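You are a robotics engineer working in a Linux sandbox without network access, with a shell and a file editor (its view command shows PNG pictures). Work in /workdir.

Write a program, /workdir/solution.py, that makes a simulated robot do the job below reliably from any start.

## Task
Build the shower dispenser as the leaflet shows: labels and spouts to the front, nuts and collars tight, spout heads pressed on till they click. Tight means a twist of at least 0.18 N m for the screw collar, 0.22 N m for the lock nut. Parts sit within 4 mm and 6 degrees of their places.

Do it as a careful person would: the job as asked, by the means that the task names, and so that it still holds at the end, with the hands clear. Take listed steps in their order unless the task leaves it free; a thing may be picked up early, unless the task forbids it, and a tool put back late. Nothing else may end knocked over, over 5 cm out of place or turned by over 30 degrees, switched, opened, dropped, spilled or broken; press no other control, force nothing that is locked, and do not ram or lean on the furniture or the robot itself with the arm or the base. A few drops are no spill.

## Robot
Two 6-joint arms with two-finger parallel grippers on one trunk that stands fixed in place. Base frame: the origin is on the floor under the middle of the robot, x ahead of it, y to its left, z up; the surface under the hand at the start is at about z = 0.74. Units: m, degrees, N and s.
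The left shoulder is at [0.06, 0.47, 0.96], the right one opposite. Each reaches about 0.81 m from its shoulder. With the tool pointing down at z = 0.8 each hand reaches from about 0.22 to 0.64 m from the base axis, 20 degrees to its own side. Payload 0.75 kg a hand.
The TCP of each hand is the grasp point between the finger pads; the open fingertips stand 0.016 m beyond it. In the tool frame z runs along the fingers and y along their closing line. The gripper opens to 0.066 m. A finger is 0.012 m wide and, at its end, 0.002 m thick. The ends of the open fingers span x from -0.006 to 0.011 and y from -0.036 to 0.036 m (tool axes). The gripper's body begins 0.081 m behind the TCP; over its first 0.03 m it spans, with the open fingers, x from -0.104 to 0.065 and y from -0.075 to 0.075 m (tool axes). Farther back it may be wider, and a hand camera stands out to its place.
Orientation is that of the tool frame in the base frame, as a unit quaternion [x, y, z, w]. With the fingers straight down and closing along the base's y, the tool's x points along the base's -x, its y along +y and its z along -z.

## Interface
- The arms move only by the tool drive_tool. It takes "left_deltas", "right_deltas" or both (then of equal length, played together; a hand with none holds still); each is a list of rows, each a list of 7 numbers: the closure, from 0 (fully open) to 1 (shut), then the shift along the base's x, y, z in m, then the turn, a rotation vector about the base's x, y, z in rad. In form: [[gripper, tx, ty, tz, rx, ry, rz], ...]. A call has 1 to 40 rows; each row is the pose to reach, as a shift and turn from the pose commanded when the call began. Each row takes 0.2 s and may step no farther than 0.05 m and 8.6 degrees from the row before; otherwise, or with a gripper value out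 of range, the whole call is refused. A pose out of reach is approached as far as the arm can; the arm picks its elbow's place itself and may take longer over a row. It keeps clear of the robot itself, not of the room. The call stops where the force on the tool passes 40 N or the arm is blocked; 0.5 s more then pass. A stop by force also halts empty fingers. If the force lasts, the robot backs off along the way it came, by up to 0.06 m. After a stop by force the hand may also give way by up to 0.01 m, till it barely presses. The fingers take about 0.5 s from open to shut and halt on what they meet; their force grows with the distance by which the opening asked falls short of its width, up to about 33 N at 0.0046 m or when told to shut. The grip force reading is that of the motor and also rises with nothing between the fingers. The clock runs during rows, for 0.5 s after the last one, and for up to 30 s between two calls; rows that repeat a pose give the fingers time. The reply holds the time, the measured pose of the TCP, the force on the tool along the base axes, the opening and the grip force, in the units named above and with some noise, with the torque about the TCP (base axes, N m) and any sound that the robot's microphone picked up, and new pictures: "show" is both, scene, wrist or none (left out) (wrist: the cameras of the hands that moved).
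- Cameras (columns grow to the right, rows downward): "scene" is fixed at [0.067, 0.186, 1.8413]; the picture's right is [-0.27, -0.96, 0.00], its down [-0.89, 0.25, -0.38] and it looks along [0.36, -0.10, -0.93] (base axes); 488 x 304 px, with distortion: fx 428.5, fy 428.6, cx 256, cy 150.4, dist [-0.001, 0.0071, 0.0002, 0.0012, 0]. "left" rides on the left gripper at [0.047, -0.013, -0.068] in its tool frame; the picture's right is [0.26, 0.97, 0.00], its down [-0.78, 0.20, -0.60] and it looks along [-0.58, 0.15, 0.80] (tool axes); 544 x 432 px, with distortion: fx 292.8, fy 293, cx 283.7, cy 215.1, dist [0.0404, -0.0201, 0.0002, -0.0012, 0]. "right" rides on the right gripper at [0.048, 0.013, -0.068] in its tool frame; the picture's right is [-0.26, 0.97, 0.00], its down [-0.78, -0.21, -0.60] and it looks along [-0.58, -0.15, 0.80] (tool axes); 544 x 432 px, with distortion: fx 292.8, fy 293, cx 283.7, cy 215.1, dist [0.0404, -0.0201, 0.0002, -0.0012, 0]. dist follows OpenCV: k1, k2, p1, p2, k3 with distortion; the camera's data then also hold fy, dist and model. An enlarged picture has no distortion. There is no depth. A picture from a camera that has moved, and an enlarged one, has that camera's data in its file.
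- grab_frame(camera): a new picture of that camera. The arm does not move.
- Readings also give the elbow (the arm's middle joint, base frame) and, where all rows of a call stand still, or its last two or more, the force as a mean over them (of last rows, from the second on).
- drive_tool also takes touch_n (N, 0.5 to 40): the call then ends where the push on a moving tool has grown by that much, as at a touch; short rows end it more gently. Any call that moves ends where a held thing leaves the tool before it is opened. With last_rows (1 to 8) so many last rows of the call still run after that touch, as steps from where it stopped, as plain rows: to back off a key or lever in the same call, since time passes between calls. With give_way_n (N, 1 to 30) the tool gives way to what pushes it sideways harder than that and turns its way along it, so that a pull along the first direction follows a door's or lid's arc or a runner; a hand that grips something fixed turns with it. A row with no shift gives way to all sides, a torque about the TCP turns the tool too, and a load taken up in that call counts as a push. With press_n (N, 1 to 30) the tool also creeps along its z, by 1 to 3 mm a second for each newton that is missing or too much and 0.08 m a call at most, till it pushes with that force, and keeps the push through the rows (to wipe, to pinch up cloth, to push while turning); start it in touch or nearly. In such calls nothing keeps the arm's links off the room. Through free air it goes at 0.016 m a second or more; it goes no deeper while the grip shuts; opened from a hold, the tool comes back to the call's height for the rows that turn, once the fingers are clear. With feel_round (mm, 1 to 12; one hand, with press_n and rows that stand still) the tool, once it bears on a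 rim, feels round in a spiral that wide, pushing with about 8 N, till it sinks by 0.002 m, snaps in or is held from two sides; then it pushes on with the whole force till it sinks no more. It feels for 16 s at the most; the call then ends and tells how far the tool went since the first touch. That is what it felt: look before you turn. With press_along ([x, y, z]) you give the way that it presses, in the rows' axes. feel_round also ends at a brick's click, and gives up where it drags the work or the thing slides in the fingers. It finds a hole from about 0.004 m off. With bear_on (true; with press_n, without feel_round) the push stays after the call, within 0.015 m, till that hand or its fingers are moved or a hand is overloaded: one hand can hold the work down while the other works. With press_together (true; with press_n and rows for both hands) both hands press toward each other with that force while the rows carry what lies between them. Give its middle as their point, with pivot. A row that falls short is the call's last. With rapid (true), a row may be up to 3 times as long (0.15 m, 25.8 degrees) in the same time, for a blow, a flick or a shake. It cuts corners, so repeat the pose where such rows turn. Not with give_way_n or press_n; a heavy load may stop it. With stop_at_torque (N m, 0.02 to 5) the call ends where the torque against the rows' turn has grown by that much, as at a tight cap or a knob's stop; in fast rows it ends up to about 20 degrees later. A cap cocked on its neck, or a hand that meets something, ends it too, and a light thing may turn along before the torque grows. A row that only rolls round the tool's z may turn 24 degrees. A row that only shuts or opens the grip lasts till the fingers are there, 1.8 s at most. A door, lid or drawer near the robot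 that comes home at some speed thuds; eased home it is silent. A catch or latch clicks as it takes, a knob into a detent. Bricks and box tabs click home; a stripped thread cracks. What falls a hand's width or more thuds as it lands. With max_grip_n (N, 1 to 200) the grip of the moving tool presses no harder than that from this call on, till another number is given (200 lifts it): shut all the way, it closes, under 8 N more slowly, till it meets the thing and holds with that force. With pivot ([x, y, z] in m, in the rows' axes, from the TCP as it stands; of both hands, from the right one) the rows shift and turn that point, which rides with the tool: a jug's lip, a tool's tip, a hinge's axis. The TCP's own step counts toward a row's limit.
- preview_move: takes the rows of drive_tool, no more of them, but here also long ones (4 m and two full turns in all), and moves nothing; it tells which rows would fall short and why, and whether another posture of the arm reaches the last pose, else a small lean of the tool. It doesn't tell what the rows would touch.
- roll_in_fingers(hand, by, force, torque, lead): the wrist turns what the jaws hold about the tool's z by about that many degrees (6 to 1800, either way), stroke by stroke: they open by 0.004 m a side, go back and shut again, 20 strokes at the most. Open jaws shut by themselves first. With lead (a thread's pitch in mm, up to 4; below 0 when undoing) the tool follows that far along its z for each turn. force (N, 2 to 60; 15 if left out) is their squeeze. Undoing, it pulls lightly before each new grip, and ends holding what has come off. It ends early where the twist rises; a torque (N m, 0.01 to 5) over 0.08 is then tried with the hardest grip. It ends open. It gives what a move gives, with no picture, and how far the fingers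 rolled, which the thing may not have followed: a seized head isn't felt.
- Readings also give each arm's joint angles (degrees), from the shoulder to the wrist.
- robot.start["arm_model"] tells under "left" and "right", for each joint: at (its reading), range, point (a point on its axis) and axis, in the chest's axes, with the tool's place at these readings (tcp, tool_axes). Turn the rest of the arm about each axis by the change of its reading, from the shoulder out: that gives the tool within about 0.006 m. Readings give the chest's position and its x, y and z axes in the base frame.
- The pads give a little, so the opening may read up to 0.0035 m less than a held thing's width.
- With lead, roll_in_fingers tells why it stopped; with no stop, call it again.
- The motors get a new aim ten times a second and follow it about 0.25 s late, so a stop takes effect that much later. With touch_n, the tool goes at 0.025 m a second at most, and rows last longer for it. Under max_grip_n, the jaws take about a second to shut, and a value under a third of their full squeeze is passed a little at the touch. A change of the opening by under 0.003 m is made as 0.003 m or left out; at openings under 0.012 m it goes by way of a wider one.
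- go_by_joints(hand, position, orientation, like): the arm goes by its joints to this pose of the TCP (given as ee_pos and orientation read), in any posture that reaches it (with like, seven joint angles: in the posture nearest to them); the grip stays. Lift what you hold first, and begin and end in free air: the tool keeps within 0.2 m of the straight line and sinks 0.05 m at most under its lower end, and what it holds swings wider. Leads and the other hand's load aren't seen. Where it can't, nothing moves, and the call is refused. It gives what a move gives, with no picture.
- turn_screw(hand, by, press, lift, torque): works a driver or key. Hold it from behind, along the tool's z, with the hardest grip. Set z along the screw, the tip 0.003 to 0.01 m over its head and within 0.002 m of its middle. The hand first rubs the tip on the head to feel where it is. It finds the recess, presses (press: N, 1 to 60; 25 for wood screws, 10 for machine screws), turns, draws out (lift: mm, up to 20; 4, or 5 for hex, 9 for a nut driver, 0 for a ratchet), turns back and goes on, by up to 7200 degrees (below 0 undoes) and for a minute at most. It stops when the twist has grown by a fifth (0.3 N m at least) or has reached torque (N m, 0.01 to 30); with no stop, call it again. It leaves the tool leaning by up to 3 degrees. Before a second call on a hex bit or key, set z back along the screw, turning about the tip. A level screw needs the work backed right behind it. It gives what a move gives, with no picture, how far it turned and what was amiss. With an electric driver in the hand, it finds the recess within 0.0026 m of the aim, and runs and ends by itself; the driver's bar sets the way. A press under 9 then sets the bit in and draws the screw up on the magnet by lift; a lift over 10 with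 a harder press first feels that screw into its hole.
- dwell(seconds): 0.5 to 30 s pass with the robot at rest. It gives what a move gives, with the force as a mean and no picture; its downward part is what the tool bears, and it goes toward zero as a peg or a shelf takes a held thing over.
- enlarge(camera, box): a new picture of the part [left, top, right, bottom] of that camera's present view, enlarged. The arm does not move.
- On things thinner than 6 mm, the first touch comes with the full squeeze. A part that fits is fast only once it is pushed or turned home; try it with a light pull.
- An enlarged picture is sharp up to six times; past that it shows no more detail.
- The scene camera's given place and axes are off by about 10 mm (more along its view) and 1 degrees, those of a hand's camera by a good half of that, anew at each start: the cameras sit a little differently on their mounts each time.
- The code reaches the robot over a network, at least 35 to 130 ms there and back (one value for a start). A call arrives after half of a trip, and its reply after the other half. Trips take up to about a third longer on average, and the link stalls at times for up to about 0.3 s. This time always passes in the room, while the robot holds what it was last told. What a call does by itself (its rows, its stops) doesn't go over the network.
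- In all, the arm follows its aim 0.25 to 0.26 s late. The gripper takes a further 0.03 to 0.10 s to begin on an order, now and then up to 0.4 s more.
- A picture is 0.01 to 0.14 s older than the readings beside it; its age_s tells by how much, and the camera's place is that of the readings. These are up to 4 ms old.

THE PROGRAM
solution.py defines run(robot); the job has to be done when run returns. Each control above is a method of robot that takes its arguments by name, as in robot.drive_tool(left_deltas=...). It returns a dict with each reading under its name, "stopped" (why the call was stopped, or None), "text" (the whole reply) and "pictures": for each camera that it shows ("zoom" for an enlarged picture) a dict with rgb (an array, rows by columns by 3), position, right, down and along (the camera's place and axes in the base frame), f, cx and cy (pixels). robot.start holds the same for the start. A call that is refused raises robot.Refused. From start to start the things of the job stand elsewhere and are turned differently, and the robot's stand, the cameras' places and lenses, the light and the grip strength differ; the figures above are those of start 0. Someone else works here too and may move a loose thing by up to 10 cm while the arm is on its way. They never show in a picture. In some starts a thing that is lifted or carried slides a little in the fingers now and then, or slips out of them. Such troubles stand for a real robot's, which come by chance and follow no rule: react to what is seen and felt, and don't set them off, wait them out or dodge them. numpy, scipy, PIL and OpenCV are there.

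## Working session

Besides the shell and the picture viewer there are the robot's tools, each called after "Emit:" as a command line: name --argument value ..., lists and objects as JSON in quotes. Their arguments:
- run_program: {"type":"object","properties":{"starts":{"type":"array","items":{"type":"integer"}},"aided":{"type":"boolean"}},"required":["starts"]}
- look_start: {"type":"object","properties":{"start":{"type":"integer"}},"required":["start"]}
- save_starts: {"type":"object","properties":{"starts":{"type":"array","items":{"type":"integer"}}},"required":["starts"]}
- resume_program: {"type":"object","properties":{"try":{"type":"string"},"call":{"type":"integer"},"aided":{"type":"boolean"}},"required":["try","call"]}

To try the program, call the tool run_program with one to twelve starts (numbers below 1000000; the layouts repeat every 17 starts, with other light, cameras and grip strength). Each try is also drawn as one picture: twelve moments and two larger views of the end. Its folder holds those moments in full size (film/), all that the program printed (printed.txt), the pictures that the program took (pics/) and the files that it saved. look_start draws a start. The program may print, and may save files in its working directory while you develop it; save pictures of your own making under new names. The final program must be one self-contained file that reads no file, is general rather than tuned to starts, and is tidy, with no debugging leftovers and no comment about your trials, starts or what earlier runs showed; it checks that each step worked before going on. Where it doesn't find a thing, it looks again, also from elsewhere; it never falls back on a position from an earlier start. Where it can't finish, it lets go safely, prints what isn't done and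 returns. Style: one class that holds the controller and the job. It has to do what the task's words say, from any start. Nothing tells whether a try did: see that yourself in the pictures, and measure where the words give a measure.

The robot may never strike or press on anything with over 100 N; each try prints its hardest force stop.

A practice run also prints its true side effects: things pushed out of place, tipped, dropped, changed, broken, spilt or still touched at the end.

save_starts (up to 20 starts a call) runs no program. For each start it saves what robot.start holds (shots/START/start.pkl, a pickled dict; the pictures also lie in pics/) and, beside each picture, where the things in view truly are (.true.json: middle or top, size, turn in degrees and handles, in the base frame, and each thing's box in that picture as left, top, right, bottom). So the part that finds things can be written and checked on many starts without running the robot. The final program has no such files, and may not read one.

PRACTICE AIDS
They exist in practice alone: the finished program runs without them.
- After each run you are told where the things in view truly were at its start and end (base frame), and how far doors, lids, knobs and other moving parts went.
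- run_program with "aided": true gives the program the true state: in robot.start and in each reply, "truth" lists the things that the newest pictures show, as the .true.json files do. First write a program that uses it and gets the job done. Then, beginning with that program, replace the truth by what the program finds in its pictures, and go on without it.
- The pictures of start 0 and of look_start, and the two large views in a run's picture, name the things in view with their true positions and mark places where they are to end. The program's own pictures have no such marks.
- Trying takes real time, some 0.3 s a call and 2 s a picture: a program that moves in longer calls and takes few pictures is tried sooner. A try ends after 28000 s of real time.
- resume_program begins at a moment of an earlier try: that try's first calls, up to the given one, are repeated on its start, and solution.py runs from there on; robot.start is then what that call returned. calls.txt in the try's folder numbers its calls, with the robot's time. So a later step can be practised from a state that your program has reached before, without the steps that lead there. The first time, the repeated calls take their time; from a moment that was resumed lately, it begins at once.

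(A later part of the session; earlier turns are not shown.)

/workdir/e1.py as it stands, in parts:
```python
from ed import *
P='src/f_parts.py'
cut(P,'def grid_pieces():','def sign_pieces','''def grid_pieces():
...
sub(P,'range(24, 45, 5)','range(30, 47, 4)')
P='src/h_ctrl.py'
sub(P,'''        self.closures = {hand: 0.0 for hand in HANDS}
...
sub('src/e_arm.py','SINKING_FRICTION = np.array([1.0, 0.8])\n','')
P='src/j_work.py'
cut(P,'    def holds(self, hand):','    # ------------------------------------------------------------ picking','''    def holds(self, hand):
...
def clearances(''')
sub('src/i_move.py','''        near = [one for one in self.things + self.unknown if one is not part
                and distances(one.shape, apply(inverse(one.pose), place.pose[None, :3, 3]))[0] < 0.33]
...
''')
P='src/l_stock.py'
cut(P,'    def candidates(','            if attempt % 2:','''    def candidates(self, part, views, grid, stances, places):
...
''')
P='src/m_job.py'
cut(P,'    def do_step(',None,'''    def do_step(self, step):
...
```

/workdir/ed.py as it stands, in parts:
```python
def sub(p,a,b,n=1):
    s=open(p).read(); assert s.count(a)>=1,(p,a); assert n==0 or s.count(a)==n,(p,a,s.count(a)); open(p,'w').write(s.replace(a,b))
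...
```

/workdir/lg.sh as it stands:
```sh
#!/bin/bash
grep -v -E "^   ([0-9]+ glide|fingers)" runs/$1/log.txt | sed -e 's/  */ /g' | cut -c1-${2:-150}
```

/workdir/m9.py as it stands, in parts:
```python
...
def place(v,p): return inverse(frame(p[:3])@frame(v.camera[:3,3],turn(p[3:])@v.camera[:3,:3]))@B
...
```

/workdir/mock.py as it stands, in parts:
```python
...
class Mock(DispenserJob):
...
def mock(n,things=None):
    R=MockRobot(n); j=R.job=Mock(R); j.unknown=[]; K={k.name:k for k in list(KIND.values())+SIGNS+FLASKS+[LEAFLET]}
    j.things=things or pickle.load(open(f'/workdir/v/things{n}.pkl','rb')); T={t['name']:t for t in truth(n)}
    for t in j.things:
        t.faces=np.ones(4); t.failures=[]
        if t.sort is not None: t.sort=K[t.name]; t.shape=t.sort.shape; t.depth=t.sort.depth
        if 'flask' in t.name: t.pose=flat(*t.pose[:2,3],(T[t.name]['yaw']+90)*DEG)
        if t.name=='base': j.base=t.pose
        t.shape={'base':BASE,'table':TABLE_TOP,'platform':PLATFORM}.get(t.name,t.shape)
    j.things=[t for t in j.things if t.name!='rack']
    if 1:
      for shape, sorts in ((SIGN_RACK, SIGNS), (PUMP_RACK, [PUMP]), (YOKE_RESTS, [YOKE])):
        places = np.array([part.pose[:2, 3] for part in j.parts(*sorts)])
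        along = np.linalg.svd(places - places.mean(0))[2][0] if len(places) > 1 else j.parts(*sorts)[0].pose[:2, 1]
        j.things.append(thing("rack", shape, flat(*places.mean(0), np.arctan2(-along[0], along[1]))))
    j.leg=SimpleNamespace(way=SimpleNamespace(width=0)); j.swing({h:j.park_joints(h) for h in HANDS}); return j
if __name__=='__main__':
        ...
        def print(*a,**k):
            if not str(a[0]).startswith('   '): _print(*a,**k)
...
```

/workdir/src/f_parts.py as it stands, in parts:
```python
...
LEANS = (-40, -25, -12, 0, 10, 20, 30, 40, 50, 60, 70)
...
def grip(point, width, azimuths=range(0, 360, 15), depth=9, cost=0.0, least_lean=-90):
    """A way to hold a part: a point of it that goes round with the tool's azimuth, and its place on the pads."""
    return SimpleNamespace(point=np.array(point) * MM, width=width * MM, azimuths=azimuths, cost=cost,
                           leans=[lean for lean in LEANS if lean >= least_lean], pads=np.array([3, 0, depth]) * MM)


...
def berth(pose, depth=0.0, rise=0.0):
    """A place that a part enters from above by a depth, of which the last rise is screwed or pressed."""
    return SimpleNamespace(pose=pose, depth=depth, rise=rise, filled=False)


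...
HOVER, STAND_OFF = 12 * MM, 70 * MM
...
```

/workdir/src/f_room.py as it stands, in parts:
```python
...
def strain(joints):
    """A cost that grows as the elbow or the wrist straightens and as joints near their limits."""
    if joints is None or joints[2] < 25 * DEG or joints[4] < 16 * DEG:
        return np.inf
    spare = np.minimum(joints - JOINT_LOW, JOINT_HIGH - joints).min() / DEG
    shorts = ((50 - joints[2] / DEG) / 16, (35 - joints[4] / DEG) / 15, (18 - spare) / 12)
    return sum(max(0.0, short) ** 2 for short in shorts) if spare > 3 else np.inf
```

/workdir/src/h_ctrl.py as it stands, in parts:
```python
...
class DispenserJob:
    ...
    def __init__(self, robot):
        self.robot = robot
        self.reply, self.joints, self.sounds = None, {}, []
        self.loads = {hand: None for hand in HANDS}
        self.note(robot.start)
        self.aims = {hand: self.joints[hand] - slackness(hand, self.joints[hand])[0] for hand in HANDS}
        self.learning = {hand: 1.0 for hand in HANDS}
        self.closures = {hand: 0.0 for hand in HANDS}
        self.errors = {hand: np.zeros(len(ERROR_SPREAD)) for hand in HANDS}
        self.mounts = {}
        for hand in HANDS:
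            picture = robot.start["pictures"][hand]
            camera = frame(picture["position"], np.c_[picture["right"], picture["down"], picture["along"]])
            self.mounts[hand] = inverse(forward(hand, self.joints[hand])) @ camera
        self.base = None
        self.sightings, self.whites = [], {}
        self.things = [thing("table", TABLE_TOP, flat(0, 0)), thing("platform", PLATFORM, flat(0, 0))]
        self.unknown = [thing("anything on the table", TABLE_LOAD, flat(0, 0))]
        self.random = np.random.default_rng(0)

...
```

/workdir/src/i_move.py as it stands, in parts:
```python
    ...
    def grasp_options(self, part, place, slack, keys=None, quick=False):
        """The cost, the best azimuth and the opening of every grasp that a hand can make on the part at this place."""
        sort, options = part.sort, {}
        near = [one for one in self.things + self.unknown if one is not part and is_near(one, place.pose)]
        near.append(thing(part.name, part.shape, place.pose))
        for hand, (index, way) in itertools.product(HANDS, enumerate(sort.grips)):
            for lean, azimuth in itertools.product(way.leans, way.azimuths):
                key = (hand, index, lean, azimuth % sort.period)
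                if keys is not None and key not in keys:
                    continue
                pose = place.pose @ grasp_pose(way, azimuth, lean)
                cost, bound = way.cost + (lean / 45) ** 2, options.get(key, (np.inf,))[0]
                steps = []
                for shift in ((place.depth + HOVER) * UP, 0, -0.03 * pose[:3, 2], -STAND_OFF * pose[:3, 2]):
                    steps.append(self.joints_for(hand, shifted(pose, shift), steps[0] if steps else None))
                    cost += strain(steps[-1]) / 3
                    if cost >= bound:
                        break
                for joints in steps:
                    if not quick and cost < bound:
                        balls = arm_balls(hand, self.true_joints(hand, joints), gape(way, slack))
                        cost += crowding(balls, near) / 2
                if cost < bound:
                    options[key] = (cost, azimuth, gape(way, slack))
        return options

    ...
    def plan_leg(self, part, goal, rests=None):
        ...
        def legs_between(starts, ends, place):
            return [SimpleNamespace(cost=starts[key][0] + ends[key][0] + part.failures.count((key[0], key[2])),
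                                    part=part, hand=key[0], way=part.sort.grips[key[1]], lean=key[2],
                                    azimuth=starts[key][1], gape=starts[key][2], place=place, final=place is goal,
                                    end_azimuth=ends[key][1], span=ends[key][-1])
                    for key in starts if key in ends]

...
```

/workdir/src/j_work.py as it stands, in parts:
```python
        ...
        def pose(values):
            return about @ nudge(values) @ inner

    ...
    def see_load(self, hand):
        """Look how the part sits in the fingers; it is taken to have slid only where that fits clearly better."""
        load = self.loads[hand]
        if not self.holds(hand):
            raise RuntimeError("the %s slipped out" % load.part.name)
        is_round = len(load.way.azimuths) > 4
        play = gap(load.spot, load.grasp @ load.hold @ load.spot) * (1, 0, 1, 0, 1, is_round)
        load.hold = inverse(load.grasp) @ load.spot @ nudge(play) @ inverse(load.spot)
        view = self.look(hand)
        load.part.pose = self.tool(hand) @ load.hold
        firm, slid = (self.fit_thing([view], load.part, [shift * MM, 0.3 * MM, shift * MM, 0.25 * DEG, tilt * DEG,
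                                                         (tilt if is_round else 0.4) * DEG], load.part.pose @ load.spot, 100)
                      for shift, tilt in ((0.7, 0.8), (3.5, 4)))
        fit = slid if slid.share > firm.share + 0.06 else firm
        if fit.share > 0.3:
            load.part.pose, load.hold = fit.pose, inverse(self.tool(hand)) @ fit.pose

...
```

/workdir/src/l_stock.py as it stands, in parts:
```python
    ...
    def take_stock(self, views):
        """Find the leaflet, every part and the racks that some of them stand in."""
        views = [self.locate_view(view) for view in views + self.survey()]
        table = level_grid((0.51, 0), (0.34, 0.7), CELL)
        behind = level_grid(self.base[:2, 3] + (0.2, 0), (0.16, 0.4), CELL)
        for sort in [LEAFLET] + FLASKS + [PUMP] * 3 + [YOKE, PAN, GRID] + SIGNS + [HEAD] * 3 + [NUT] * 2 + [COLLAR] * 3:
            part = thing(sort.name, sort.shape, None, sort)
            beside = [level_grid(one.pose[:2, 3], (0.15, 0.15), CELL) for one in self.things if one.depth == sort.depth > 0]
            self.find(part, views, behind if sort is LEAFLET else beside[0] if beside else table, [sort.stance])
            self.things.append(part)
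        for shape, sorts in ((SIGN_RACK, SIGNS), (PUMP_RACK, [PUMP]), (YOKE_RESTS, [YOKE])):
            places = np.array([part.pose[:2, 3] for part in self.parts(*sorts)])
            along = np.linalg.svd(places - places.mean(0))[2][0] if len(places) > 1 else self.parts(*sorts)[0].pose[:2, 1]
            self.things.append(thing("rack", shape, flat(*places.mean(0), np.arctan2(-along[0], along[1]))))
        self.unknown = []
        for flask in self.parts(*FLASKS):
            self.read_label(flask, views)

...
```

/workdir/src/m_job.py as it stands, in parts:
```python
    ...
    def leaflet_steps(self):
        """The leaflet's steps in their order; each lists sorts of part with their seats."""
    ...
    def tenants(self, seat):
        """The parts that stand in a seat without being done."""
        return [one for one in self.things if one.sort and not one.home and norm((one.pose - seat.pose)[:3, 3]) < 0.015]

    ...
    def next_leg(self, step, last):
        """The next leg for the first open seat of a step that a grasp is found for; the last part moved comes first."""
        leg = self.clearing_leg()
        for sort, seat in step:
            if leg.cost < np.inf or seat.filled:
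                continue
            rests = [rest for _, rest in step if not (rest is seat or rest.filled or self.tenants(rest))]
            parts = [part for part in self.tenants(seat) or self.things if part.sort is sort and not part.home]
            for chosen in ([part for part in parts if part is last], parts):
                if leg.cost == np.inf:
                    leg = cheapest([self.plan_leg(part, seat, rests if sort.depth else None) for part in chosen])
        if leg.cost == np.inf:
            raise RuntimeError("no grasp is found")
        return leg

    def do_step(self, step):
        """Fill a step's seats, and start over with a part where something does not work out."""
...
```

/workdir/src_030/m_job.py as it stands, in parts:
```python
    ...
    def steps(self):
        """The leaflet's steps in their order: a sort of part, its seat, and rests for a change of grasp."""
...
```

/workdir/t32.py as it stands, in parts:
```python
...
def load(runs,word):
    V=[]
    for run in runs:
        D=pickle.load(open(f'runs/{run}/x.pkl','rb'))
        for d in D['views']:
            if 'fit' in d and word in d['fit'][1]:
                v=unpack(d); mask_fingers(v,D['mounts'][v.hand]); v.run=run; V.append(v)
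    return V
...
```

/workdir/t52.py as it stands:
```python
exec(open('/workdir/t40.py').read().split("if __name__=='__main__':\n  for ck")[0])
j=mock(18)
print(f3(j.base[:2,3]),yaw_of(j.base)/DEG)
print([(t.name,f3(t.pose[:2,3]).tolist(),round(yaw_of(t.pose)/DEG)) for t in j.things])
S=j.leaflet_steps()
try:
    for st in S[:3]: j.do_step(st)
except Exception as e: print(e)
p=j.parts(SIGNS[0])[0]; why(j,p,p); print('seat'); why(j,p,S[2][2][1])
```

```bash
cd /workdir && cat >> t52.py <<'E'
g=S[2][2][1]
A=j.grasp_options(p,p,WIDE_SLACK); B=j.grasp_options(p,g,NARROW_SLACK); C=j.grasp_options(p,p,NARROW_SLACK)
print({k:round(v[0],1) for k,v in A.items()}); print({k:round(v[0],1) for k,v in C.items()}); print({k:round(v[0],1) for k,v in B.items()})
import cProfile,pstats
j=mock(24); pr=cProfile.Profile(); pr.enable()
for st in j.leaflet_steps(): j.do_step(st)
pr.disable(); pstats.Stats(pr).sort_stats('cumtime').print_stats(22)
E
sed -i 's/^p=j.parts(SIGNS\[0\])\[0\]; why.*/p=j.parts(SIGNS[0])[0]/' t52.py; python3 t52.py | cut -c1-900 | tail -36
```

```text
[ 0.48 -0.12] -0.3680282569380773
[('table', [0.0, 0.0], 0), ('platform', [0.0, 0.0], 0), ('base', [0.48, -0.12], 0), ('leaflet', [0.64, -0.09], 2), ('shampoo flask', [0.36, 0.07], 177), ('conditioner flask', [0.54, 0.09], -19), ('body wash flask', [0.56, -0.11], 161), ('pump insert', [0.55, -0.37], -8), ('pump insert', [0.56, -0.49], -7), ('pump insert', [0.56, -0.43], -8), ('locking yoke', [0.29, -0.12], 1), ('drip pan', [0.35, 0.32], -9), ('drip grid', [0.26, 0.23], -8), ('shampoo sign', [0.44, 0.12], 0), ('conditioner sign', [0.44, 0.26], -1), ('body wash sign', [0.44, 0.19], -1), ('spout head', [0.34, -0.35], -18), ('spout head', [0.3, -0.42], 151), ('spout head', [0.4, -0.52], 1), ('lock nut', [0.24, -0.35], -8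), ('lock nut', [0.24, -0.48], -7), ('screw collar', [0.45, -0.47], 6), ('screw collar', [0.57, -0.27], -8), ('screw collar', [0.43, -0.36], 6), ('rack', [0.44, 0.19], 180), ('rack', [0.56, -0.43], -176), ('r
pan l g2 lean40 az90>270 c3.2 | grid l g6 lean40 az270>270 c4.3 | sign l g41 lean-40 az180>180 c10.4 | sign r g5 lean10 az90>270 c1.4 | sign l g41 lean-40 az180>180 c10.7 | sign r g5 lean10 az90>90 c1.4 | no grasp is found
{('left', 0, -40, 90): 1.1, ('left', 0, -25, 90): 0.6, ('left', 0, -12, 90): 0.3, ('left', 0, 0, 90): 0.2, ('left', 0, 10, 90): 0.3, ('left', 0, 20, 90): 0.4, ('left', 0, 30, 90): 0.7, ('left', 0, 40, 90): 1.1, ('left', 0, 50, 90): 1.5, ('left', 0, 60, 90): 2.9, ('left', 1, -12, 0): 0.8, ('left', 1, 0, 0): 0.7, ('left', 1, 10, 0): np.float64(0.8)}
{('left', 0, -40, 90): 2.0, ('left', 0, -25, 90): 1.4, ('left', 0, -12, 90): 1.1, ('left', 0, 0, 90): 1.0, ('left', 0, 10, 90): 1.0, ('left', 0, 20, 90): 1.2, ('left', 0, 30, 90): 1.6, ('left', 0, 40, 90): 2.0, ('left', 0, 50, 90): 2.6, ('left', 0, 60, 90): 4.1, ('left', 1, -12, 0): 1.5, ('left', 1, 0, 0): 1.4, ('left', 1, 10, 0): np.float64(1.6)}
{('left', 1, -40, 0): np.float64(3.0), ('left', 1, 40, 0): np.float64(3.1), ('left', 1, 50, 0): np.float64(3.5), ('right', 0, -25, 90): 1.4, ('right', 0, -12, 90): 1.0, ('right', 0, 0, 90): np.float64(1.1), ('right', 0, 10, 90): np.float64(1.0), ('right', 0, 20, 90): 1.2, ('right', 0, 30, 90): 1.5, ('right', 0, 40, 90): 2.0, ('right', 1, -40, 0): 2.1, ('right', 1, -25, 0): 1.7, ('right', 1, -12, 0): np.float64(1.5), ('right', 1, 0, 0): np.float64(1.6), ('right', 1, 10, 0): np.float64(1.5), ('right', 1, 20, 0): 1.6, ('right', 1, 30, 0): 1.8, ('right', 1, 40, 0): 2.2, ('right', 1, 50, 0): 2.6, ('right', 1, 60, 0): np.float64(3.2), ('right', 1, 70, 0): np.float64(4.0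)}
pan l g2 lean-12 az270>90 c0.9 | grid l g6 lean-12 az270>90 c1.6 | sign l g5 lean-40 az90>90 c3.9 | sign l g5 lean20 az90>270 c2.0 | sign l g5 lean10 az90>270 c1.3 | flask l g48 lean10 az90>90 c9.4 | flask r g48 lean40 az90>90 c3.7 | flask l g48 lean40 az0>0 c4.0 | flask l g48 lean-12 az90>90 c1.7 | yoke r g48 lean20 az90>90 c2.1 | nut r g27 lean0 az60>345 c9.7 s0.0434 | nut l g27 lean20 az15>22.5 c4.2 s150.0 | nut r g27 lean0 az45>75.0 c3.6 s150.0 | insert r g14 lean40 az330>45 c2.6 | insert r g14 lean30 az330>45 c1.8 | insert r g14 lean20 az15>30 c1.3 | collar r g34 lean30 az60>120 c11.6 s0.05 | collar l g34 lean20 az180>22.5 c4.7 s135.0 | collar r g34 lean20 az255>82.5 c6.4 s75.0 | collar r g34 lean20 az90>120.0 c4.5 s150.0 | head r g27 lean40 az15>15 c3.0 | head r g27 lean20 az30>30 c2.5 | head r g27 lean30 az330>330 c2.3 |          100198420 function calls in 150.548 seconds

   Ordered by: cumulative time
   List reduced from 278 to 22 due to restriction <22>

   ncalls  tottime  percall  cumtime  percall filename:lineno(function)
        9    0.001    0.000  150.548   16.728 SRC:1821(do_step)
       23    0.002    0.000  139.346    6.059 SRC:1806(next_leg)
       33    0.004    0.000  122.530    3.713 SRC:1401(plan_leg)
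     1504    3.606    0.002  119.629    0.080 SRC:1353(grasp_options)
     1376    0.027    0.000   79.101    0.057 SRC:1413(relays)
     3604    0.004    0.000   53.115    0.015 {built-in method builtins.sorted}
     1280    0.006    0.000   53.110    0.041 SRC:1434(<lambda>)
    99823   21.714    0.000   50.052    0.001 SRC:786(clearances)
   805895    0.821    0.000   48.622    0.000 SRC:1024(joints_for)
    76973    0.452    0.000   37.830    0.000 SRC:797(crowding)
   613302    0.977    0.000   33.657    0.000 SRC:508(joint_errors)
   621729    7.856    0.000   33.142    0.000 SRC:492(weight_torques)
   773615   11.965    0.000   28.012    0.000 SRC:449(chain)
  6709604   18.736    0.000   18.736    0.000 {method 'reduce' of 'numpy.ufunc' objects}
   809877   11.765    0.000   17.673    0.000 SRC:466(backward)
       23    0.001    0.000   16.811    0.731 SRC:1788(clearing_leg)
  2483008    0.842    0.000   14.956    0.000 {method 'max' of 'numpy.ndarray' objects}
   535012    1.761    0.000   13.367    0.000 SRC:716(grasp_pose)
   282178    5.558    0.000   13.358    0.000 SRC:771(distances)
       92    0.007    0.000   12.639    0.137 SRC:1281(route)
      651    0.002    0.000   11.216    0.017 {built-in method builtins.all}
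```

```bash
cd /workdir && cat > e2.py <<'E'
from ed import *
P='src/f_parts.py'
sub(P,'''    return SimpleNamespace(point=np.array(point) * MM, width=width * MM, azimuths=azimuths, cost=cost,
                           leans=[lean for lean in LEANS if lean >= least_lean], pads=np.array([3, 0, depth]) * MM)
''','''    is_round = len(azimuths) > 4
    leans = [lean for lean in (LEANS if is_round else range(-55, 71, 5)) if lean >= least_lean]
    return SimpleNamespace(point=np.array(point) * MM, width=width * MM, azimuths=azimuths, is_round=is_round,
                           cost=cost, leans=leans, pads=np.array([3, 0, depth]) * MM)
''')
sub('src/j_work.py','len(load.way.azimuths) > 4','load.way.is_round')
P='src/i_move.py'
sub(P,'''                if keys is not None and key not in keys:
''','''                if keys is not None and key not in keys or quick and azimuth % min(45, 3 * sort.period):
''')
sub(P,'''                for shift in ((place.depth + HOVER) * UP, 0, -0.03 * pose[:3, 2], -STAND_OFF * pose[:3, 2]):
''','''                for shift in ((place.depth + HOVER) * UP, 0, -0.03 * pose[:3, 2], -STAND_OFF * pose[:3, 2])[:4 - 3 * quick]:
''')
sub(P,'''cost += strain(steps[-1]) / 3
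''','''cost += strain(steps[-1]) / (1 if quick else 3)
''')
sub(P,'part.failures.count((key[0], key[2])),','''sum(
                                        hand == key[0] and abs(lean - key[2]) < 10 for hand, lean in part.failures),''')
sub(P,'azimuth % min(45, 3 * sort.period)','azimuth % 45')
P='src/l_stock.py'
sub(P,'''        self.unknown = []
        for flask''','''        self.unknown = []
        self.slots = [berth(part.pose, part.depth) for part in self.things if part.depth]
        for flask''')
P='src/m_job.py'
sub(P,'''            rests = [rest for _, rest in step if not (rest is seat or rest.filled or self.tenants(rest))]
''','''            rests = [rest for _, rest in step if not rest.filled] + [slot for slot in self.slots if slot.depth == sort.depth]
            rests = [rest for rest in rests if not (rest is seat or self.tenants(rest))]
''')
sub('src/h_ctrl.py','''        self.sightings, self.whites = [], {}
''','''        self.sightings, self.whites, self.slots, self.steps = [], {}, [], []
''')
sub('mock.py',"    j.leg=SimpleNamespace(way","    j.slots=[berth(p.pose,p.depth) for p in j.things if p.depth]\n    j.leg=SimpleNamespace(way")
E
python3 e2.py; time python3 mock.py "[18]"; ls runs/032_start107/ | grep -v -E "^(fit|c[0-9])"; cat shots/0/pics/000_scene.true.json | head -c 900
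```

```text
start 18
pan l g2 lean35 az90>270 c3.0 | grid l g6 lean40 az270>270 c4.3 | sign l g5 lean-20 az90>90 c9.3 | sign r g5 lean-5 az270>270 c1.3 | sign l g5 lean-20 az270>90 c9.3 | sign r g5 lean-5 az90>270 c1.3 | sign l g5 lean25 az270>270 c3.4 | flask r g48 lean-15 az90>90 c1.8 | flask l g48 lean15 az0>0 c7.7 | flask r g48 lean-15 az270>270 c1.8 | flask l g48 lean0 az270>270 c7.3 | flask r g48 lean-15 az270>270 c1.7 | yoke r g48 lean0 az270>270 c0.8 | nut r g27 lean30 az120>105.0 c5.8 s105.0 | nut r g27 lean-12 az0>90.0 c3.6 s150.0 | insert r g14 lean20 az75>45 c1.4 | insert r g14 lean10 az90>45 c1.0 | insert r g14 lean10 az45>330 c1.0 | collar r g34 lean20 az285>112.5 c4.7 s135.0 | collar r g34 lean0 az300>37.5 c3.9 s150.0 | collar r g34 lean0 az315>67.5 c4.2 s150.0 | head r g27 lean-12 az195>195 c1.4 | head r g27 lean-12 az150>150 c1.1 | head r g27 lean0 az345>345 c0.8 | 
 cpu 77 sim 1068 calls 613 pics 123
calls.txt
film
film.png
log.txt
pics
printed.txt
solution.py
x.pkl
{"time_s": 0.0, "things": [{"name": "shampoo flask", "centre": [0.588, 0.272, 0.805], "size": [0.048, 0.048, 0.131], "yaw": -104.0, "tilt": 0, "foot_top_z": [0.74, 0.871], "box": [155, 103, 180, 137]}, {"name": "shampoo sign", "centre": [0.489, 0.234, 0.761], "size": [0.041, 0.005, 0.034], "yaw": -92.0, "tilt": 0, "foot_top_z": [0.744, 0.778], "box": [183, 151, 199, 159]}, {"name": "pump insert", "centre": [0.506, -0.152, 0.824], "size": [0.026, 0.026, 0.152], "yaw": -86.0, "tilt": 0, "foot_top_z": [0.748, 0.9], "box": [326, 89, 340, 117]}, {"name": "conditioner flask", "centre": [0.513, 0.137, 0.805], "size": [0.048, 0.048, 0.131], "yaw": -35.0, "tilt": 0, "foot_top_z": [0.74, 0.871], "box": [211, 117, 235, 145]}, {"name": "conditioner sign", "centre": [0.495, 0.374, 0.761], "size": [0.041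, 0.005, 0.034], "yaw": -92.0, "tilt": 0, "foot_top_z": [0.744, 0.778], "box": [129, 162, 147, 171]
real	1m17.633s
user	1m17.713s
sys	0m0.040s
```

Emit:
run_program --starts '[108,109,110,111,112,113,114,115,116]' --aided true

```text
start 108: the program ran to its end; ended at 2370 s after 1138 calls; force stops 0; side effects: none; picture: runs/037_start108/film.png
truly, at the start (base frame, m): shampoo flask middle [0.586, 0.438, 0.805], turned 22.0 degrees; shampoo sign middle [0.399, 0.289, 0.761], turned -83.0 degrees; pump insert middle [0.503, -0.121, 0.824], turned -81.0 degrees; conditioner flask middle [0.53, 0.0, 0.805], turned 145.0 degrees; conditioner sign middle [0.382, 0.428, 0.761], turned -83.0 degrees; pump insert middle [0.512, -0.18, 0.824], turned -81.0 degrees; body wash flask middle [0.58, 0.577, 0.805], turned 94.0 degrees; body wash sign middle [0.39, 0.359, 0.761], turned -83.0 degrees; pump insert middle [0.521, -0.239, 0.824], turned -81.0 degrees; locking yoke middle [0.242, 0.02, 0.754], turned -96.0 degrees; drip pan middle [0.289, 0.332, 0.749], turned -93.0 degrees; drip grid middle [0.219, 0.314, 0.754], turned -85.0 degrees; screw collar middle [0.397, -0.181, 0.749], turned -91.0 degrees; spout head middle [0.403, -0.098, 0.751], turned 113.0 degrees; screw collar middle [0.384, -0.234, 0.749], turned -5.0 degrees; spout head middle [0.272, -0.226, 0.751], turned -116.0 degrees
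truly, at the end (base frame, m): shampoo flask middle [0.438, 0.152, 0.811], turned -91.0 degrees; shampoo sign middle [0.396, 0.152, 0.779], turned 90.0 degrees; pump insert middle [0.438, 0.08, 0.835], turned -121.0 degrees; conditioner flask middle [0.438, 0.079, 0.811], turned -90.0 degrees; conditioner sign middle [0.395, 0.079, 0.779], turned -90.0 degrees; pump insert middle [0.439, 0.008, 0.835], turned -14.0 degrees; body wash flask middle [0.438, 0.008, 0.811], turned -91.0 degrees; body wash sign middle [0.396, 0.008, 0.779], turned 90.0 degrees; pump insert middle [0.438, 0.152, 0.835], turned -66.0 degrees; locking yoke middle [0.439, 0.079, 0.854], turned -90.0 degrees; drip pan middle [0.358, 0.079, 0.755], turned 90.0 degrees; drip grid middle [0.358, 0.081, 0.764], turned 90.0 degrees; screw collar middle [0.438, 0.008, 0.873], turned -97.0 degrees; spout head middle [0.422, 0.079, 0.911], turned -90.0 degrees; screw collar middle [0.438, 0.152, 0.873], turned 84.0 degrees; spout head middle [0.423, 0.008, 0.91], turned -90.0 degrees

start 109: the program ran to its end; ended at 2091 s after 975 calls; force stops 0; side effects: none; picture: runs/037_start109/film.png
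truly, at the start (base frame, m): shampoo flask middle [0.626, 0.482, 0.805], turned 87.0 degrees; shampoo sign middle [0.464, 0.248, 0.761], turned -78.0 degrees; pump insert middle [0.583, -0.313, 0.824], turned -104.0 degrees; conditioner flask middle [0.556, 0.174, 0.805], turned 160.0 degrees; conditioner sign middle [0.435, 0.385, 0.761], turned -78.0 degrees; pump insert middle [0.569, -0.371, 0.824], turned -104.0 degrees; body wash flask middle [0.616, 0.284, 0.805], turned 155.0 degrees; body wash sign middle [0.45, 0.316, 0.761], turned -78.0 degrees; pump insert middle [0.554, -0.429, 0.824], turned -104.0 degrees; locking yoke middle [0.292, -0.023, 0.754], turned -105.0 degrees; drip pan middle [0.352, 0.271, 0.749], turned -89.0 degrees; drip grid middle [0.284, 0.327, 0.754], turned -89.0 degrees; screw collar middle [0.539, -0.185, 0.749], turned -119.0 degrees; spout head middle [0.455, -0.209, 0.751], turned 73.0 degrees; screw collar middle [0.458, -0.314, 0.749], turned -127.0 degrees; spout head middle [0.364, -0.246, 0.751], turned 163.0 degrees
truly, at the end (base frame, m): shampoo flask middle [0.488, 0.052, 0.811], turned -90.0 degrees; shampoo sign middle [0.445, 0.052, 0.779], turned -90.0 degrees; pump insert middle [0.489, -0.019, 0.835], turned -144.0 degrees; conditioner flask middle [0.488, -0.019, 0.811], turned -90.0 degrees; pump insert middle [0.488, 0.052, 0.835], turned -137.0 degrees; body wash flask middle [0.489, -0.092, 0.811], turned -91.0 degrees; pump insert middle [0.489, -0.092, 0.835], turned -144.0 degrees; locking yoke middle [0.488, -0.02, 0.854], turned -90.0 degrees; drip pan middle [0.409, -0.021, 0.755], turned 90.0 degrees; drip grid middle [0.408, -0.02, 0.764], turned 90.0 degrees; screw collar middle [0.489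, -0.092, 0.873], turned -97.0 degrees; spout head middle [0.472, -0.092, 0.91], turned -90.0 degrees; screw collar middle [0.488, 0.052, 0.873], turned -51.0 degrees; spout head middle [0.472, 0.052, 0.91], turned -90.0 degrees; screw collar middle [0.488, -0.019, 0.873], turned -61.0 degrees; lock nut middle [0.488, -0.152, 0.864], turned -74.0 degrees

start 110: the program ran to its end; ended at 2069 s after 1012 calls; force stops 0; side effects: none; picture: runs/037_start110/film.png
truly, at the start (base frame, m): shampoo flask middle [0.53, 0.336, 0.805], turned -26.0 degrees; shampoo sign middle [0.43, 0.215, 0.761], turned -84.0 degrees; pump insert middle [0.508, -0.359, 0.824], turned -69.0 degrees; conditioner flask middle [0.242, 0.124, 0.805], turned 78.0 degrees; conditioner sign middle [0.415, 0.354, 0.761], turned -84.0 degrees; pump insert middle [0.529, -0.415, 0.824], turned -69.0 degrees; body wash flask middle [0.542, 0.243, 0.805], turned 74.0 degrees; body wash sign middle [0.423, 0.285, 0.761], turned -84.0 degrees; pump insert middle [0.55, -0.471, 0.824], turned -69.0 degrees; locking yoke middle [0.274, -0.096, 0.754], turned -92.0 degrees; drip pan middle [0.309, 0.316, 0.749], turned -81.0 degrees; drip grid middle [0.229, 0.263, 0.754], turned -93.0 degrees; screw collar middle [0.381, -0.291, 0.749], turned -102.0 degrees; spout head middle [0.406, -0.228, 0.751], turned -113.0 degrees; screw collar middle [0.387, -0.371, 0.749], turned -65.0 degrees; spout head middle [0.284, -0.295, 0.751], turned -68.0 degrees
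truly, at the end (base frame, m): shampoo flask middle [0.438, 0.001, 0.811], turned -89.0 degrees; shampoo sign middle [0.396, 0.001, 0.779], turned -90.0 degrees; pump insert middle [0.438, 0.001, 0.835], turned -31.0 degrees; conditioner flask middle [0.438, -0.07, 0.811], turned -91.0 degrees; conditioner sign middle [0.396, -0.071, 0.779], turned -90.0 degrees; pump insert middle [0.438, -0.07, 0.835], turned -33.0 degrees; body wash flask middle [0.438, -0.142, 0.811], turned -91.0 degrees; body wash sign middle [0.397, -0.142, 0.779], turned 90.0 degrees; pump insert middle [0.438, -0.141, 0.835], turned -139.0 degrees; locking yoke middle [0.437, -0.071, 0.854], turned -90.0 degrees; drip pan middle [0.357, -0.071, 0.755], turned 90.0 degrees; drip grid middle [0.357, -0.071, 0.764], turned 90.0 degrees; screw collar middle [0.438, -0.07, 0.873], turned -32.0 degrees; spout head middle [0.422, -0.141, 0.91], turned -89.0 degrees; screw collar middle [0.438, -0.142, 0.873], turned 57.0 degrees; screw collar middle [0.438, 0.001, 0.873], turned -64.0 degrees

start 111: the program ran to its end; ended at 2353 s after 1176 calls; force stops 0; side effects: none; picture: runs/037_start111/film.png
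truly, at the start (base frame, m): shampoo flask middle [0.61, 0.414, 0.805], turned -147.0 degrees; shampoo sign middle [0.495, 0.262, 0.761], turned -97.0 degrees; pump insert middle [0.596, -0.165, 0.824], turned -102.0 degrees; conditioner flask middle [0.763, 0.247, 0.805], turned -129.0 degrees; conditioner sign middle [0.511, 0.401, 0.761], turned -97.0 degrees; pump insert middle [0.584, -0.224, 0.824], turned -102.0 degrees; body wash flask middle [0.467, 0.529, 0.805], turned 147.0 degrees; body wash sign middle [0.503, 0.331, 0.761], turned -97.0 degrees; pump insert middle [0.571, -0.282, 0.824], turned -102.0 degrees; locking yoke middle [0.318, 0.067, 0.754], turned -94.0 degrees; drip pan middle [0.418, 0.296, 0.749], turned -82.0 degrees; drip grid middle [0.321, 0.386, 0.754], turned -101.0 degrees; screw collar middle [0.396, -0.106, 0.749], turned -74.0 degrees; spout head middle [0.4, -0.22, 0.751], turned -83.0 degrees; screw collar middle [0.482, -0.198, 0.749], turned -79.0 degrees; spout head middle [0.484, -0.261, 0.751], turned -110.0 degrees
truly, at the end (base frame, m): shampoo flask middle [0.538, 0.102, 0.811], turned -92.0 degrees; shampoo sign middle [0.497, 0.101, 0.779], turned 90.0 degrees; pump insert middle [0.538, -0.041, 0.835], turned -67.0 degrees; conditioner flask middle [0.538, 0.03, 0.811], turned -92.0 degrees; conditioner sign middle [0.495, 0.031, 0.779], turned 90.0 degrees; pump insert middle [0.538, 0.031, 0.835], turned -23.0 degrees; body wash flask middle [0.537, -0.041, 0.811], turned -90.0 degrees; body wash sign middle [0.495, -0.041, 0.779], turned 90.0 degrees; pump insert middle [0.538, 0.102, 0.835], turned -127.0 degrees; locking yoke middle [0.538, 0.031, 0.854], turned -89.0 degrees; drip pan middle [0.459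, 0.03, 0.755], turned 90.0 degrees; drip grid middle [0.46, 0.031, 0.764], turned 90.0 degrees; screw collar middle [0.538, 0.102, 0.873], turned -7.0 degrees; spout head middle [0.522, -0.042, 0.91], turned -88.0 degrees; screw collar middle [0.538, 0.03, 0.873], turned -1.0 degrees; spout head middle [0.522, 0.033, 0.911], turned -97.0 degrees

start 112: the program ran to its end; ended at 2037 s after 907 calls; force stops 0; side effects: none; picture: runs/037_start112/film.png
truly, at the start (base frame, m): shampoo flask middle [0.521, -0.016, 0.805], turned 163.0 degrees; shampoo sign middle [0.393, 0.17, 0.761], turned -87.0 degrees; pump insert middle [0.517, -0.273, 0.824], turned -102.0 degrees; conditioner flask middle [0.515, 0.215, 0.805], turned 151.0 degrees; conditioner sign middle [0.386, 0.31, 0.761], turned -87.0 degrees; pump insert middle [0.505, -0.332, 0.824], turned -102.0 degrees; body wash flask middle [0.696, 0.272, 0.805], turned -49.0 degrees; body wash sign middle [0.389, 0.24, 0.761], turned -87.0 degrees; pump insert middle [0.493, -0.391, 0.824], turned -102.0 degrees; locking yoke middle [0.24, -0.105, 0.754], turned -94.0 degrees; drip pan middle [0.298, 0.219, 0.749], turned -79.0 degrees; screw collar middle [0.416, -0.261, 0.749], turned -76.0 degrees; spout head middle [0.318, -0.3, 0.751], turned -101.0 degrees; screw collar middle [0.398, -0.362, 0.749], turned 53.0 degrees; spout head middle [0.312, -0.376, 0.751], turned -53.0 degrees; screw collar middle [0.378, -0.463, 0.749], turned -30.0 degrees
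truly, at the end (base frame, m): shampoo flask middle [0.438, 0.002, 0.811], turned -92.0 degrees; shampoo sign middle [0.396, 0.002, 0.779], turned -90.0 degrees; conditioner flask middle [0.438, -0.07, 0.811], turned -92.0 degrees; conditioner sign middle [0.396, -0.071, 0.779], turned 90.0 degrees; body wash flask middle [0.438, -0.142, 0.811], turned -92.0 degrees; body wash sign middle [0.397, -0.143, 0.779], turned -90.0 degrees; pump insert middle [0.438, 0.002, 0.835], turned -97.0 degrees; locking yoke middle [0.439, -0.07, 0.854], turned 90.0 degrees; drip pan middle [0.358, -0.07, 0.755], turned 90.0 degrees; drip grid middle [0.357, -0.069, 0.764], turned 90.0 degrees; screw collar middle [0.438, -0.142, 0.873], turned 45.0 degrees; spout head middle [0.422, -0.07, 0.91], turned -90.0 degrees; screw collar middle [0.438, -0.07, 0.873], turned 108.0 degrees; spout head middle [0.422, -0.142, 0.91], turned -90.0 degrees; screw collar middle [0.438, 0.002, 0.873], turned -2.0 degrees; spout head middle [0.422, 0.002, 0.91], turned -90.0 degrees

start 113: the program ran to its end; ended at 1107 s after 531 calls; force stops 0; side effects: none; picture: runs/037_start113/film.png
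truly, at the start (base frame, m): shampoo flask middle [0.513, 0.1, 0.805], turned 31.0 degrees; shampoo sign middle [0.36, 0.236, 0.761], turned -88.0 degrees; pump insert middle [0.514, -0.218, 0.824], turned -97.0 degrees; conditioner flask middle [0.493, 0.263, 0.805], turned -42.0 degrees; conditioner sign middle [0.354, 0.376, 0.761], turned -88.0 degrees; pump insert middle [0.507, -0.278, 0.824], turned -97.0 degrees; body wash flask middle [0.647, 0.41, 0.805], turned 123.0 degrees; body wash sign middle [0.357, 0.306, 0.761], turned -88.0 degrees; pump insert middle [0.499, -0.337, 0.824], turned -97.0 degrees; locking yoke middle [0.25, 0.079, 0.754], turned -82.0 degrees; drip pan middle [0.263, 0.421, 0.749], turned 99.0 degrees; drip grid middle [0.468, 0.448, 0.754], turned -90.0 degrees; screw collar middle [0.399, -0.175, 0.749], turned -103.0 degrees; spout head middle [0.325, -0.162, 0.751], turned -95.0 degrees; screw collar middle [0.423, -0.232, 0.749], turned -83.0 degrees; spout head middle [0.317, -0.264, 0.751], turned 52.0 degrees
truly, at the end (base frame, m): shampoo flask middle [0.439, 0.101, 0.811], turned -90.0 degrees; pump insert middle [0.514, -0.218, 0.824], turned -97.0 degrees; pump insert middle [0.507, -0.278, 0.824], turned -97.0 degrees; pump insert middle [0.499, -0.337, 0.824], turned -97.0 degrees; locking yoke middle [0.437, 0.03, 0.854], turned 90.0 degrees; screw collar middle [0.399, -0.175, 0.749], turned -103.0 degrees; spout head middle [0.325, -0.162, 0.751], turned -95.0 degrees; screw collar middle [0.423, -0.232, 0.749], turned -83.0 degrees; spout head middle [0.317, -0.264, 0.751], turned 52.0 degrees; screw collar middle [0.391, -0.359, 0.749], turned -96.0 degrees; spout head middle [0.235, -0.364, 0.751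], turned -87.0 degrees; lock nut middle [0.184, -0.089, 0.749], turned -97.0 degrees; lock nut middle [0.438, 0.162, 0.864], turned -55.0 degrees; yoke rest middle [0.25, 0.079, 0.746], turned -82.0 degrees; slotted block middle [0.355, 0.308, 0.747], turned -87.0 degrees; pump gantry middle [0.507, -0.278, 0.803], turned -97.0 degrees

start 114: the program ran to its end; ended at 2162 s after 1010 calls; force stops 0; side effects: none; picture: runs/037_start114/film.png
truly, at the start (base frame, m): shampoo flask middle [0.55, 0.357, 0.805], turned 45.0 degrees; shampoo sign middle [0.473, 0.314, 0.761], turned -88.0 degrees; pump insert middle [0.623, -0.253, 0.824], turned -101.0 degrees; conditioner flask middle [0.544, 0.259, 0.805], turned -21.0 degrees; conditioner sign middle [0.469, 0.454, 0.761], turned -88.0 degrees; pump insert middle [0.611, -0.312, 0.824], turned -101.0 degrees; body wash flask middle [0.699, 0.455, 0.805], turned -117.0 degrees; body wash sign middle [0.471, 0.384, 0.761], turned -88.0 degrees; pump insert middle [0.6, -0.371, 0.824], turned -101.0 degrees; locking yoke middle [0.384, 0.053, 0.754], turned -90.0 degrees; drip pan middle [0.412, 0.361, 0.749], turned -89.0 degrees; drip grid middle [0.333, 0.389, 0.754], turned -88.0 degrees; screw collar middle [0.572, -0.177, 0.749], turned -63.0 degrees; spout head middle [0.366, -0.212, 0.751], turned -89.0 degrees; screw collar middle [0.514, -0.268, 0.749], turned -58.0 degrees; spout head middle [0.433, -0.26, 0.751], turned -87.0 degrees
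truly, at the end (base frame, m): shampoo flask middle [0.538, 0.102, 0.811], turned -91.0 degrees; shampoo sign middle [0.496, 0.102, 0.779], turned 90.0 degrees; pump insert middle [0.538, 0.031, 0.835], turned -46.0 degrees; conditioner flask middle [0.538, 0.03, 0.811], turned -88.0 degrees; conditioner sign middle [0.497, 0.03, 0.779], turned 90.0 degrees; pump insert middle [0.539, -0.041, 0.835], turned -30.0 degrees; body wash flask middle [0.538, -0.042, 0.811], turned -91.0 degrees; body wash sign middle [0.495, -0.041, 0.779], turned -90.0 degrees; pump insert middle [0.538, 0.101, 0.835], turned -100.0 degrees; locking yoke middle [0.538, 0.03, 0.854], turned -90.0 degrees; drip pan middle [0.458, 0.029, 0.755], turned -90.0 degrees; drip grid middle [0.459, 0.03, 0.764], turned 90.0 degrees; screw collar middle [0.538, -0.042, 0.873], turned -36.0 degrees; spout head middle [0.522, -0.042, 0.91], turned -88.0 degrees; screw collar middle [0.538, 0.102, 0.873], turned -174.0 degrees; spout head middle [0.522, 0.101, 0.91], turned -90.0 degrees

start 115: the program ran to its end; ended at 988 s after 685 calls; force stops 0; side effects: none; picture: runs/037_start115/film.png
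truly, at the start (base frame, m): shampoo flask middle [0.514, 0.184, 0.805], turned 14.0 degrees; shampoo sign middle [0.379, 0.261, 0.761], turned -88.0 degrees; pump insert middle [0.475, -0.204, 0.824], turned -69.0 degrees; conditioner flask middle [0.243, 0.523, 0.805], turned 30.0 degrees; conditioner sign middle [0.375, 0.401, 0.761], turned -88.0 degrees; pump insert middle [0.496, -0.26, 0.824], turned -69.0 degrees; body wash flask middle [0.481, 0.339, 0.805], turned -132.0 degrees; body wash sign middle [0.377, 0.331, 0.761], turned -88.0 degrees; pump insert middle [0.517, -0.316, 0.824], turned -69.0 degrees; locking yoke middle [0.221, -0.02, 0.754], turned -85.0 degrees; drip pan middle [0.316, 0.354, 0.749], turned -88.0 degrees; drip grid middle [0.234, 0.291, 0.754], turned -96.0 degrees; screw collar middle [0.387, -0.207, 0.749], turned -104.0 degrees; spout head middle [0.304, -0.185, 0.751], turned -126.0 degrees; screw collar middle [0.38, -0.283, 0.749], turned -75.0 degrees; spout head middle [0.29, -0.279, 0.751], turned -67.0 degrees
truly, at the end (base frame, m): shampoo flask middle [0.439, 0.102, 0.811], turned -91.0 degrees; shampoo sign middle [0.396, 0.102, 0.779], turned -90.0 degrees; pump insert middle [0.475, -0.204, 0.824], turned -69.0 degrees; conditioner flask middle [0.438, 0.03, 0.811], turned -90.0 degrees; conditioner sign middle [0.396, 0.031, 0.779], turned 90.0 degrees; pump insert middle [0.496, -0.26, 0.824], turned -69.0 degrees; body wash flask middle [0.438, -0.042, 0.811], turned -90.0 degrees; body wash sign middle [0.397, -0.042, 0.779], turned 90.0 degrees; pump insert middle [0.517, -0.316, 0.824], turned -69.0 degrees; locking yoke middle [0.221, -0.02, 0.754], turned -85.0 degrees; drip pan middle [0.358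, 0.03, 0.755], turned 90.0 degrees; drip grid middle [0.358, 0.031, 0.764], turned 90.0 degrees; screw collar middle [0.387, -0.207, 0.749], turned -104.0 degrees; spout head middle [0.304, -0.185, 0.751], turned -126.0 degrees; screw collar middle [0.38, -0.283, 0.749], turned -75.0 degrees; spout head middle [0.29, -0.279, 0.751], turned -67.0 degrees

start 116: the program ran to its end; ended at 2470 s after 1160 calls; force stops 0; side effects: none; picture: runs/037_start116/film.png
truly, at the start (base frame, m): shampoo flask middle [0.636, 0.352, 0.805], turned 164.0 degrees; shampoo sign middle [0.431, 0.143, 0.761], turned -104.0 degrees; pump insert middle [0.525, -0.311, 0.824], turned -106.0 degrees; conditioner flask middle [0.543, 0.264, 0.805], turned -166.0 degrees; conditioner sign middle [0.465, 0.279, 0.761], turned -104.0 degrees; pump insert middle [0.508, -0.369, 0.824], turned -106.0 degrees; body wash flask middle [0.505, 0.016, 0.805], turned 100.0 degrees; body wash sign middle [0.448, 0.211, 0.761], turned -104.0 degrees; pump insert middle [0.491, -0.426, 0.824], turned -106.0 degrees; locking yoke middle [0.251, -0.073, 0.754], turned -88.0 degrees; drip pan middle [0.352, 0.236, 0.749], turned 86.0 degrees; drip grid middle [0.239, 0.226, 0.754], turned -96.0 degrees; screw collar middle [0.5, -0.194, 0.749], turned -114.0 degrees; spout head middle [0.312, -0.29, 0.751], turned -100.0 degrees; screw collar middle [0.389, -0.302, 0.749], turned -79.0 degrees; spout head middle [0.348, -0.358, 0.751], turned -89.0 degrees
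truly, at the end (base frame, m): shampoo flask middle [0.437, 0.001, 0.811], turned -90.0 degrees; shampoo sign middle [0.396, 0.001, 0.779], turned -90.0 degrees; pump insert middle [0.438, -0.143, 0.835], turned 110.0 degrees; conditioner flask middle [0.438, -0.07, 0.811], turned -91.0 degrees; conditioner sign middle [0.396, -0.069, 0.779], turned 90.0 degrees; pump insert middle [0.437, -0.07, 0.835], turned -163.0 degrees; body wash flask middle [0.438, -0.142, 0.811], turned -91.0 degrees; body wash sign middle [0.397, -0.141, 0.779], turned 90.0 degrees; pump insert middle [0.437, 0.001, 0.835], turned -164.0 degrees; locking yoke middle [0.438, -0.071, 0.854], turned -90.0 degrees; drip pan middle [0.359, -0.071, 0.755], turned -90.0 degrees; drip grid middle [0.359, -0.07, 0.764], turned 90.0 degrees; screw collar middle [0.438, -0.07, 0.873], turned 179.0 degrees; screw collar middle [0.438, -0.142, 0.873], turned -164.0 degrees; spout head middle [0.421, 0.001, 0.911], turned -91.0 degrees; lock nut middle [0.438, 0.062, 0.864], turned 32.0 degrees
```

```bash
cd /workdir; for s in 108 109 110 111 112 113 114 115 116; do echo "== $s $(tail -2 runs/037_start$s/log.txt | tr '\n' ' ' | cut -c1-100)"; grep -E "Starting over|STOPPED|Error|CARRY|HEARD thud" runs/037_start$s/log.txt | sed -e 's/  */ /g' | cut -c1-110 | grep -B1 -E "Starting|STOPPED|Error|thud" | grep -v '^--' | head -12; grep INSERTED runs/037_start$s/log.txt | awk '{printf "%s:%s ", $(NF-2),$NF} END {print ""}'; done
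```

```text
== 108  RESULT spout head [ 1.37 -0.77 -1.39  0.    0.    0.05] true-est [1.1 0.4 1.6] yaw 0 tilt 0 DONE 11
pan:1 grid:1 sign:3 sign:2 sign:6 flask:1 flask:1 flask:1 flask:1 yoke:1 nut:1 nut:1 insert:1 insert:1 insert:1 collar:1 collar:13 collar:1 collar:9 head:1 head:1 head:1 head:1 head:1 
== 109  RESULT spout head [ 0.62 -1.68 -1.35  0.    0.   -0.16] true-est [-3.5 -2.2  1.6] yaw 0 tilt 0 DONE
pan:1 grid:1 sign:5 sign:1 sign:2 flask:1 flask:1 flask:2 flask:1 yoke:1 nut:1 nut:1 nut:1 insert:1 insert:1 insert:1 collar:1 collar:1 collar:1 collar:3 head:1 head:2 head:1 head:1 
== 110  RESULT spout head [ 0.43  0.75 -0.52  0.    0.    0.59] true-est [1.1 5.6 0.7] yaw 0 tilt 1 DONE 10
CARRY screw collar r g34 lean20 az90>112.5 c5.0 span 120.0 to [ 0. 72. 124.]
Starting over: the screw collar is not where it was.
CARRY spout head r g27 lean30 az120>120 c8.3 span to [ -89.28 -193.1 0. ]
Starting over: the spout head is not where it was.
pan:1 grid:4 sign:2 sign:1 sign:1 sign:1 flask:1 flask:1 flask:1 flask:1 yoke:1 nut:1 nut:1 insert:1 insert:1 insert:1 collar:1 collar:2 collar:1 head:1 head:1 head:1 head:1 
== 111  RESULT spout head [ 0.38  1.42 -0.46  0.    0.    1.7 ] true-est [-2.3  4.8  0.7] yaw 1 tilt 1 DONE
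pan:3 grid:1 sign:1 sign:3 sign:2 flask:1 flask:1 flask:1 flask:1 yoke:2 nut:1 nut:1 insert:1 insert:2 insert:1 collar:2 collar:1 collar:1 collar:3 head:1 head:1 head:2 head:3 head:1 
== 112  RESULT spout head [ 0.37  0.86  0.42  0.    0.   -0.69] true-est [ 1.6 -1.  -0.2] yaw 1 tilt 1 DONE
CARRY locking yoke r g48 lean0 az270>270 c2.8 span to [ 0. 0. 112.3]
Starting over: the fingers do not get round the locking yoke.
CARRY screw collar r g34 lean20 az90>112.5 c5.1 span 120.0 to [ 0. 72. 124.]
Starting over: the screw collar is not where it was.
pan:1 grid:1 grid:1 sign:1 sign:1 sign:1 flask:1 flask:1 flask:1 flask:1 yoke:1 nut:1 nut:1 nut:1 insert:1 insert:1 insert:1 collar:1 collar:1 collar:1 head:1 head:1 head:1 
== 113 RuntimeError: the lock nut was not found  
CARRY lock nut r g27 lean10 az180>112.5 c3.5 span 150.0 to [ 0. -132. 116.3]
Starting over: the lock nut is not where it was.
 raise RuntimeError("the %s is not where it was" % part.name)
RuntimeError: the lock nut is not where it was
 raise RuntimeError("the %s was not found" % part.name)
RuntimeError: the lock nut was not found
pan:1 grid:1 sign:2 sign:3 sign:5 flask:1 flask:1 flask:2 flask:1 yoke:1 nut:1 nut:1 
== 114  RESULT spout head [ 1.03 -0.08 -1.06  0.    0.    1.19] true-est [-5.  -5.7  1.3] yaw 0 tilt 1 DONE
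pan:1 grid:1 sign:2 sign:1 sign:1 flask:2 flask:1 flask:1 yoke:1 nut:1 nut:1 nut:1 insert:1 insert:1 insert:1 collar:1 collar:2 collar:1 collar:1 collar:1 head:1 head:1 head:1 head:1 
== 115 RuntimeError: no grasp is found  
CARRY body wash flask l g48 lean-25 az90>90 c2.2 span to [ -0. -72. 6.]
Starting over: the body wash flask does not go into its place.
CARRY shampoo flask l g48 lean0 az90>90 c1.4 span to [ 0. 72. 6.]
 raise RuntimeError("no grasp is found")
RuntimeError: no grasp is found
pan:1 grid:1 sign:1 sign:1 sign:2 flask:1 flask:25 flask:1 flask:1 
== 116  RESULT spout head [-0.93  0.55  0.71  0.    0.    0.23] true-est [ 5.2 -3.9 -0.5] yaw 0 tilt 1 DONE
collar:1 pan:1 grid:1 sign:3 sign:1 sign:3 sign:5 flask:1 flask:19 flask:1 flask:1 flask:1 yoke:1 nut:1 nut:1 nut:1 insert:1 insert:1 insert:1 collar:2 collar:1 collar:1 head:3 head:1 head:1 
```

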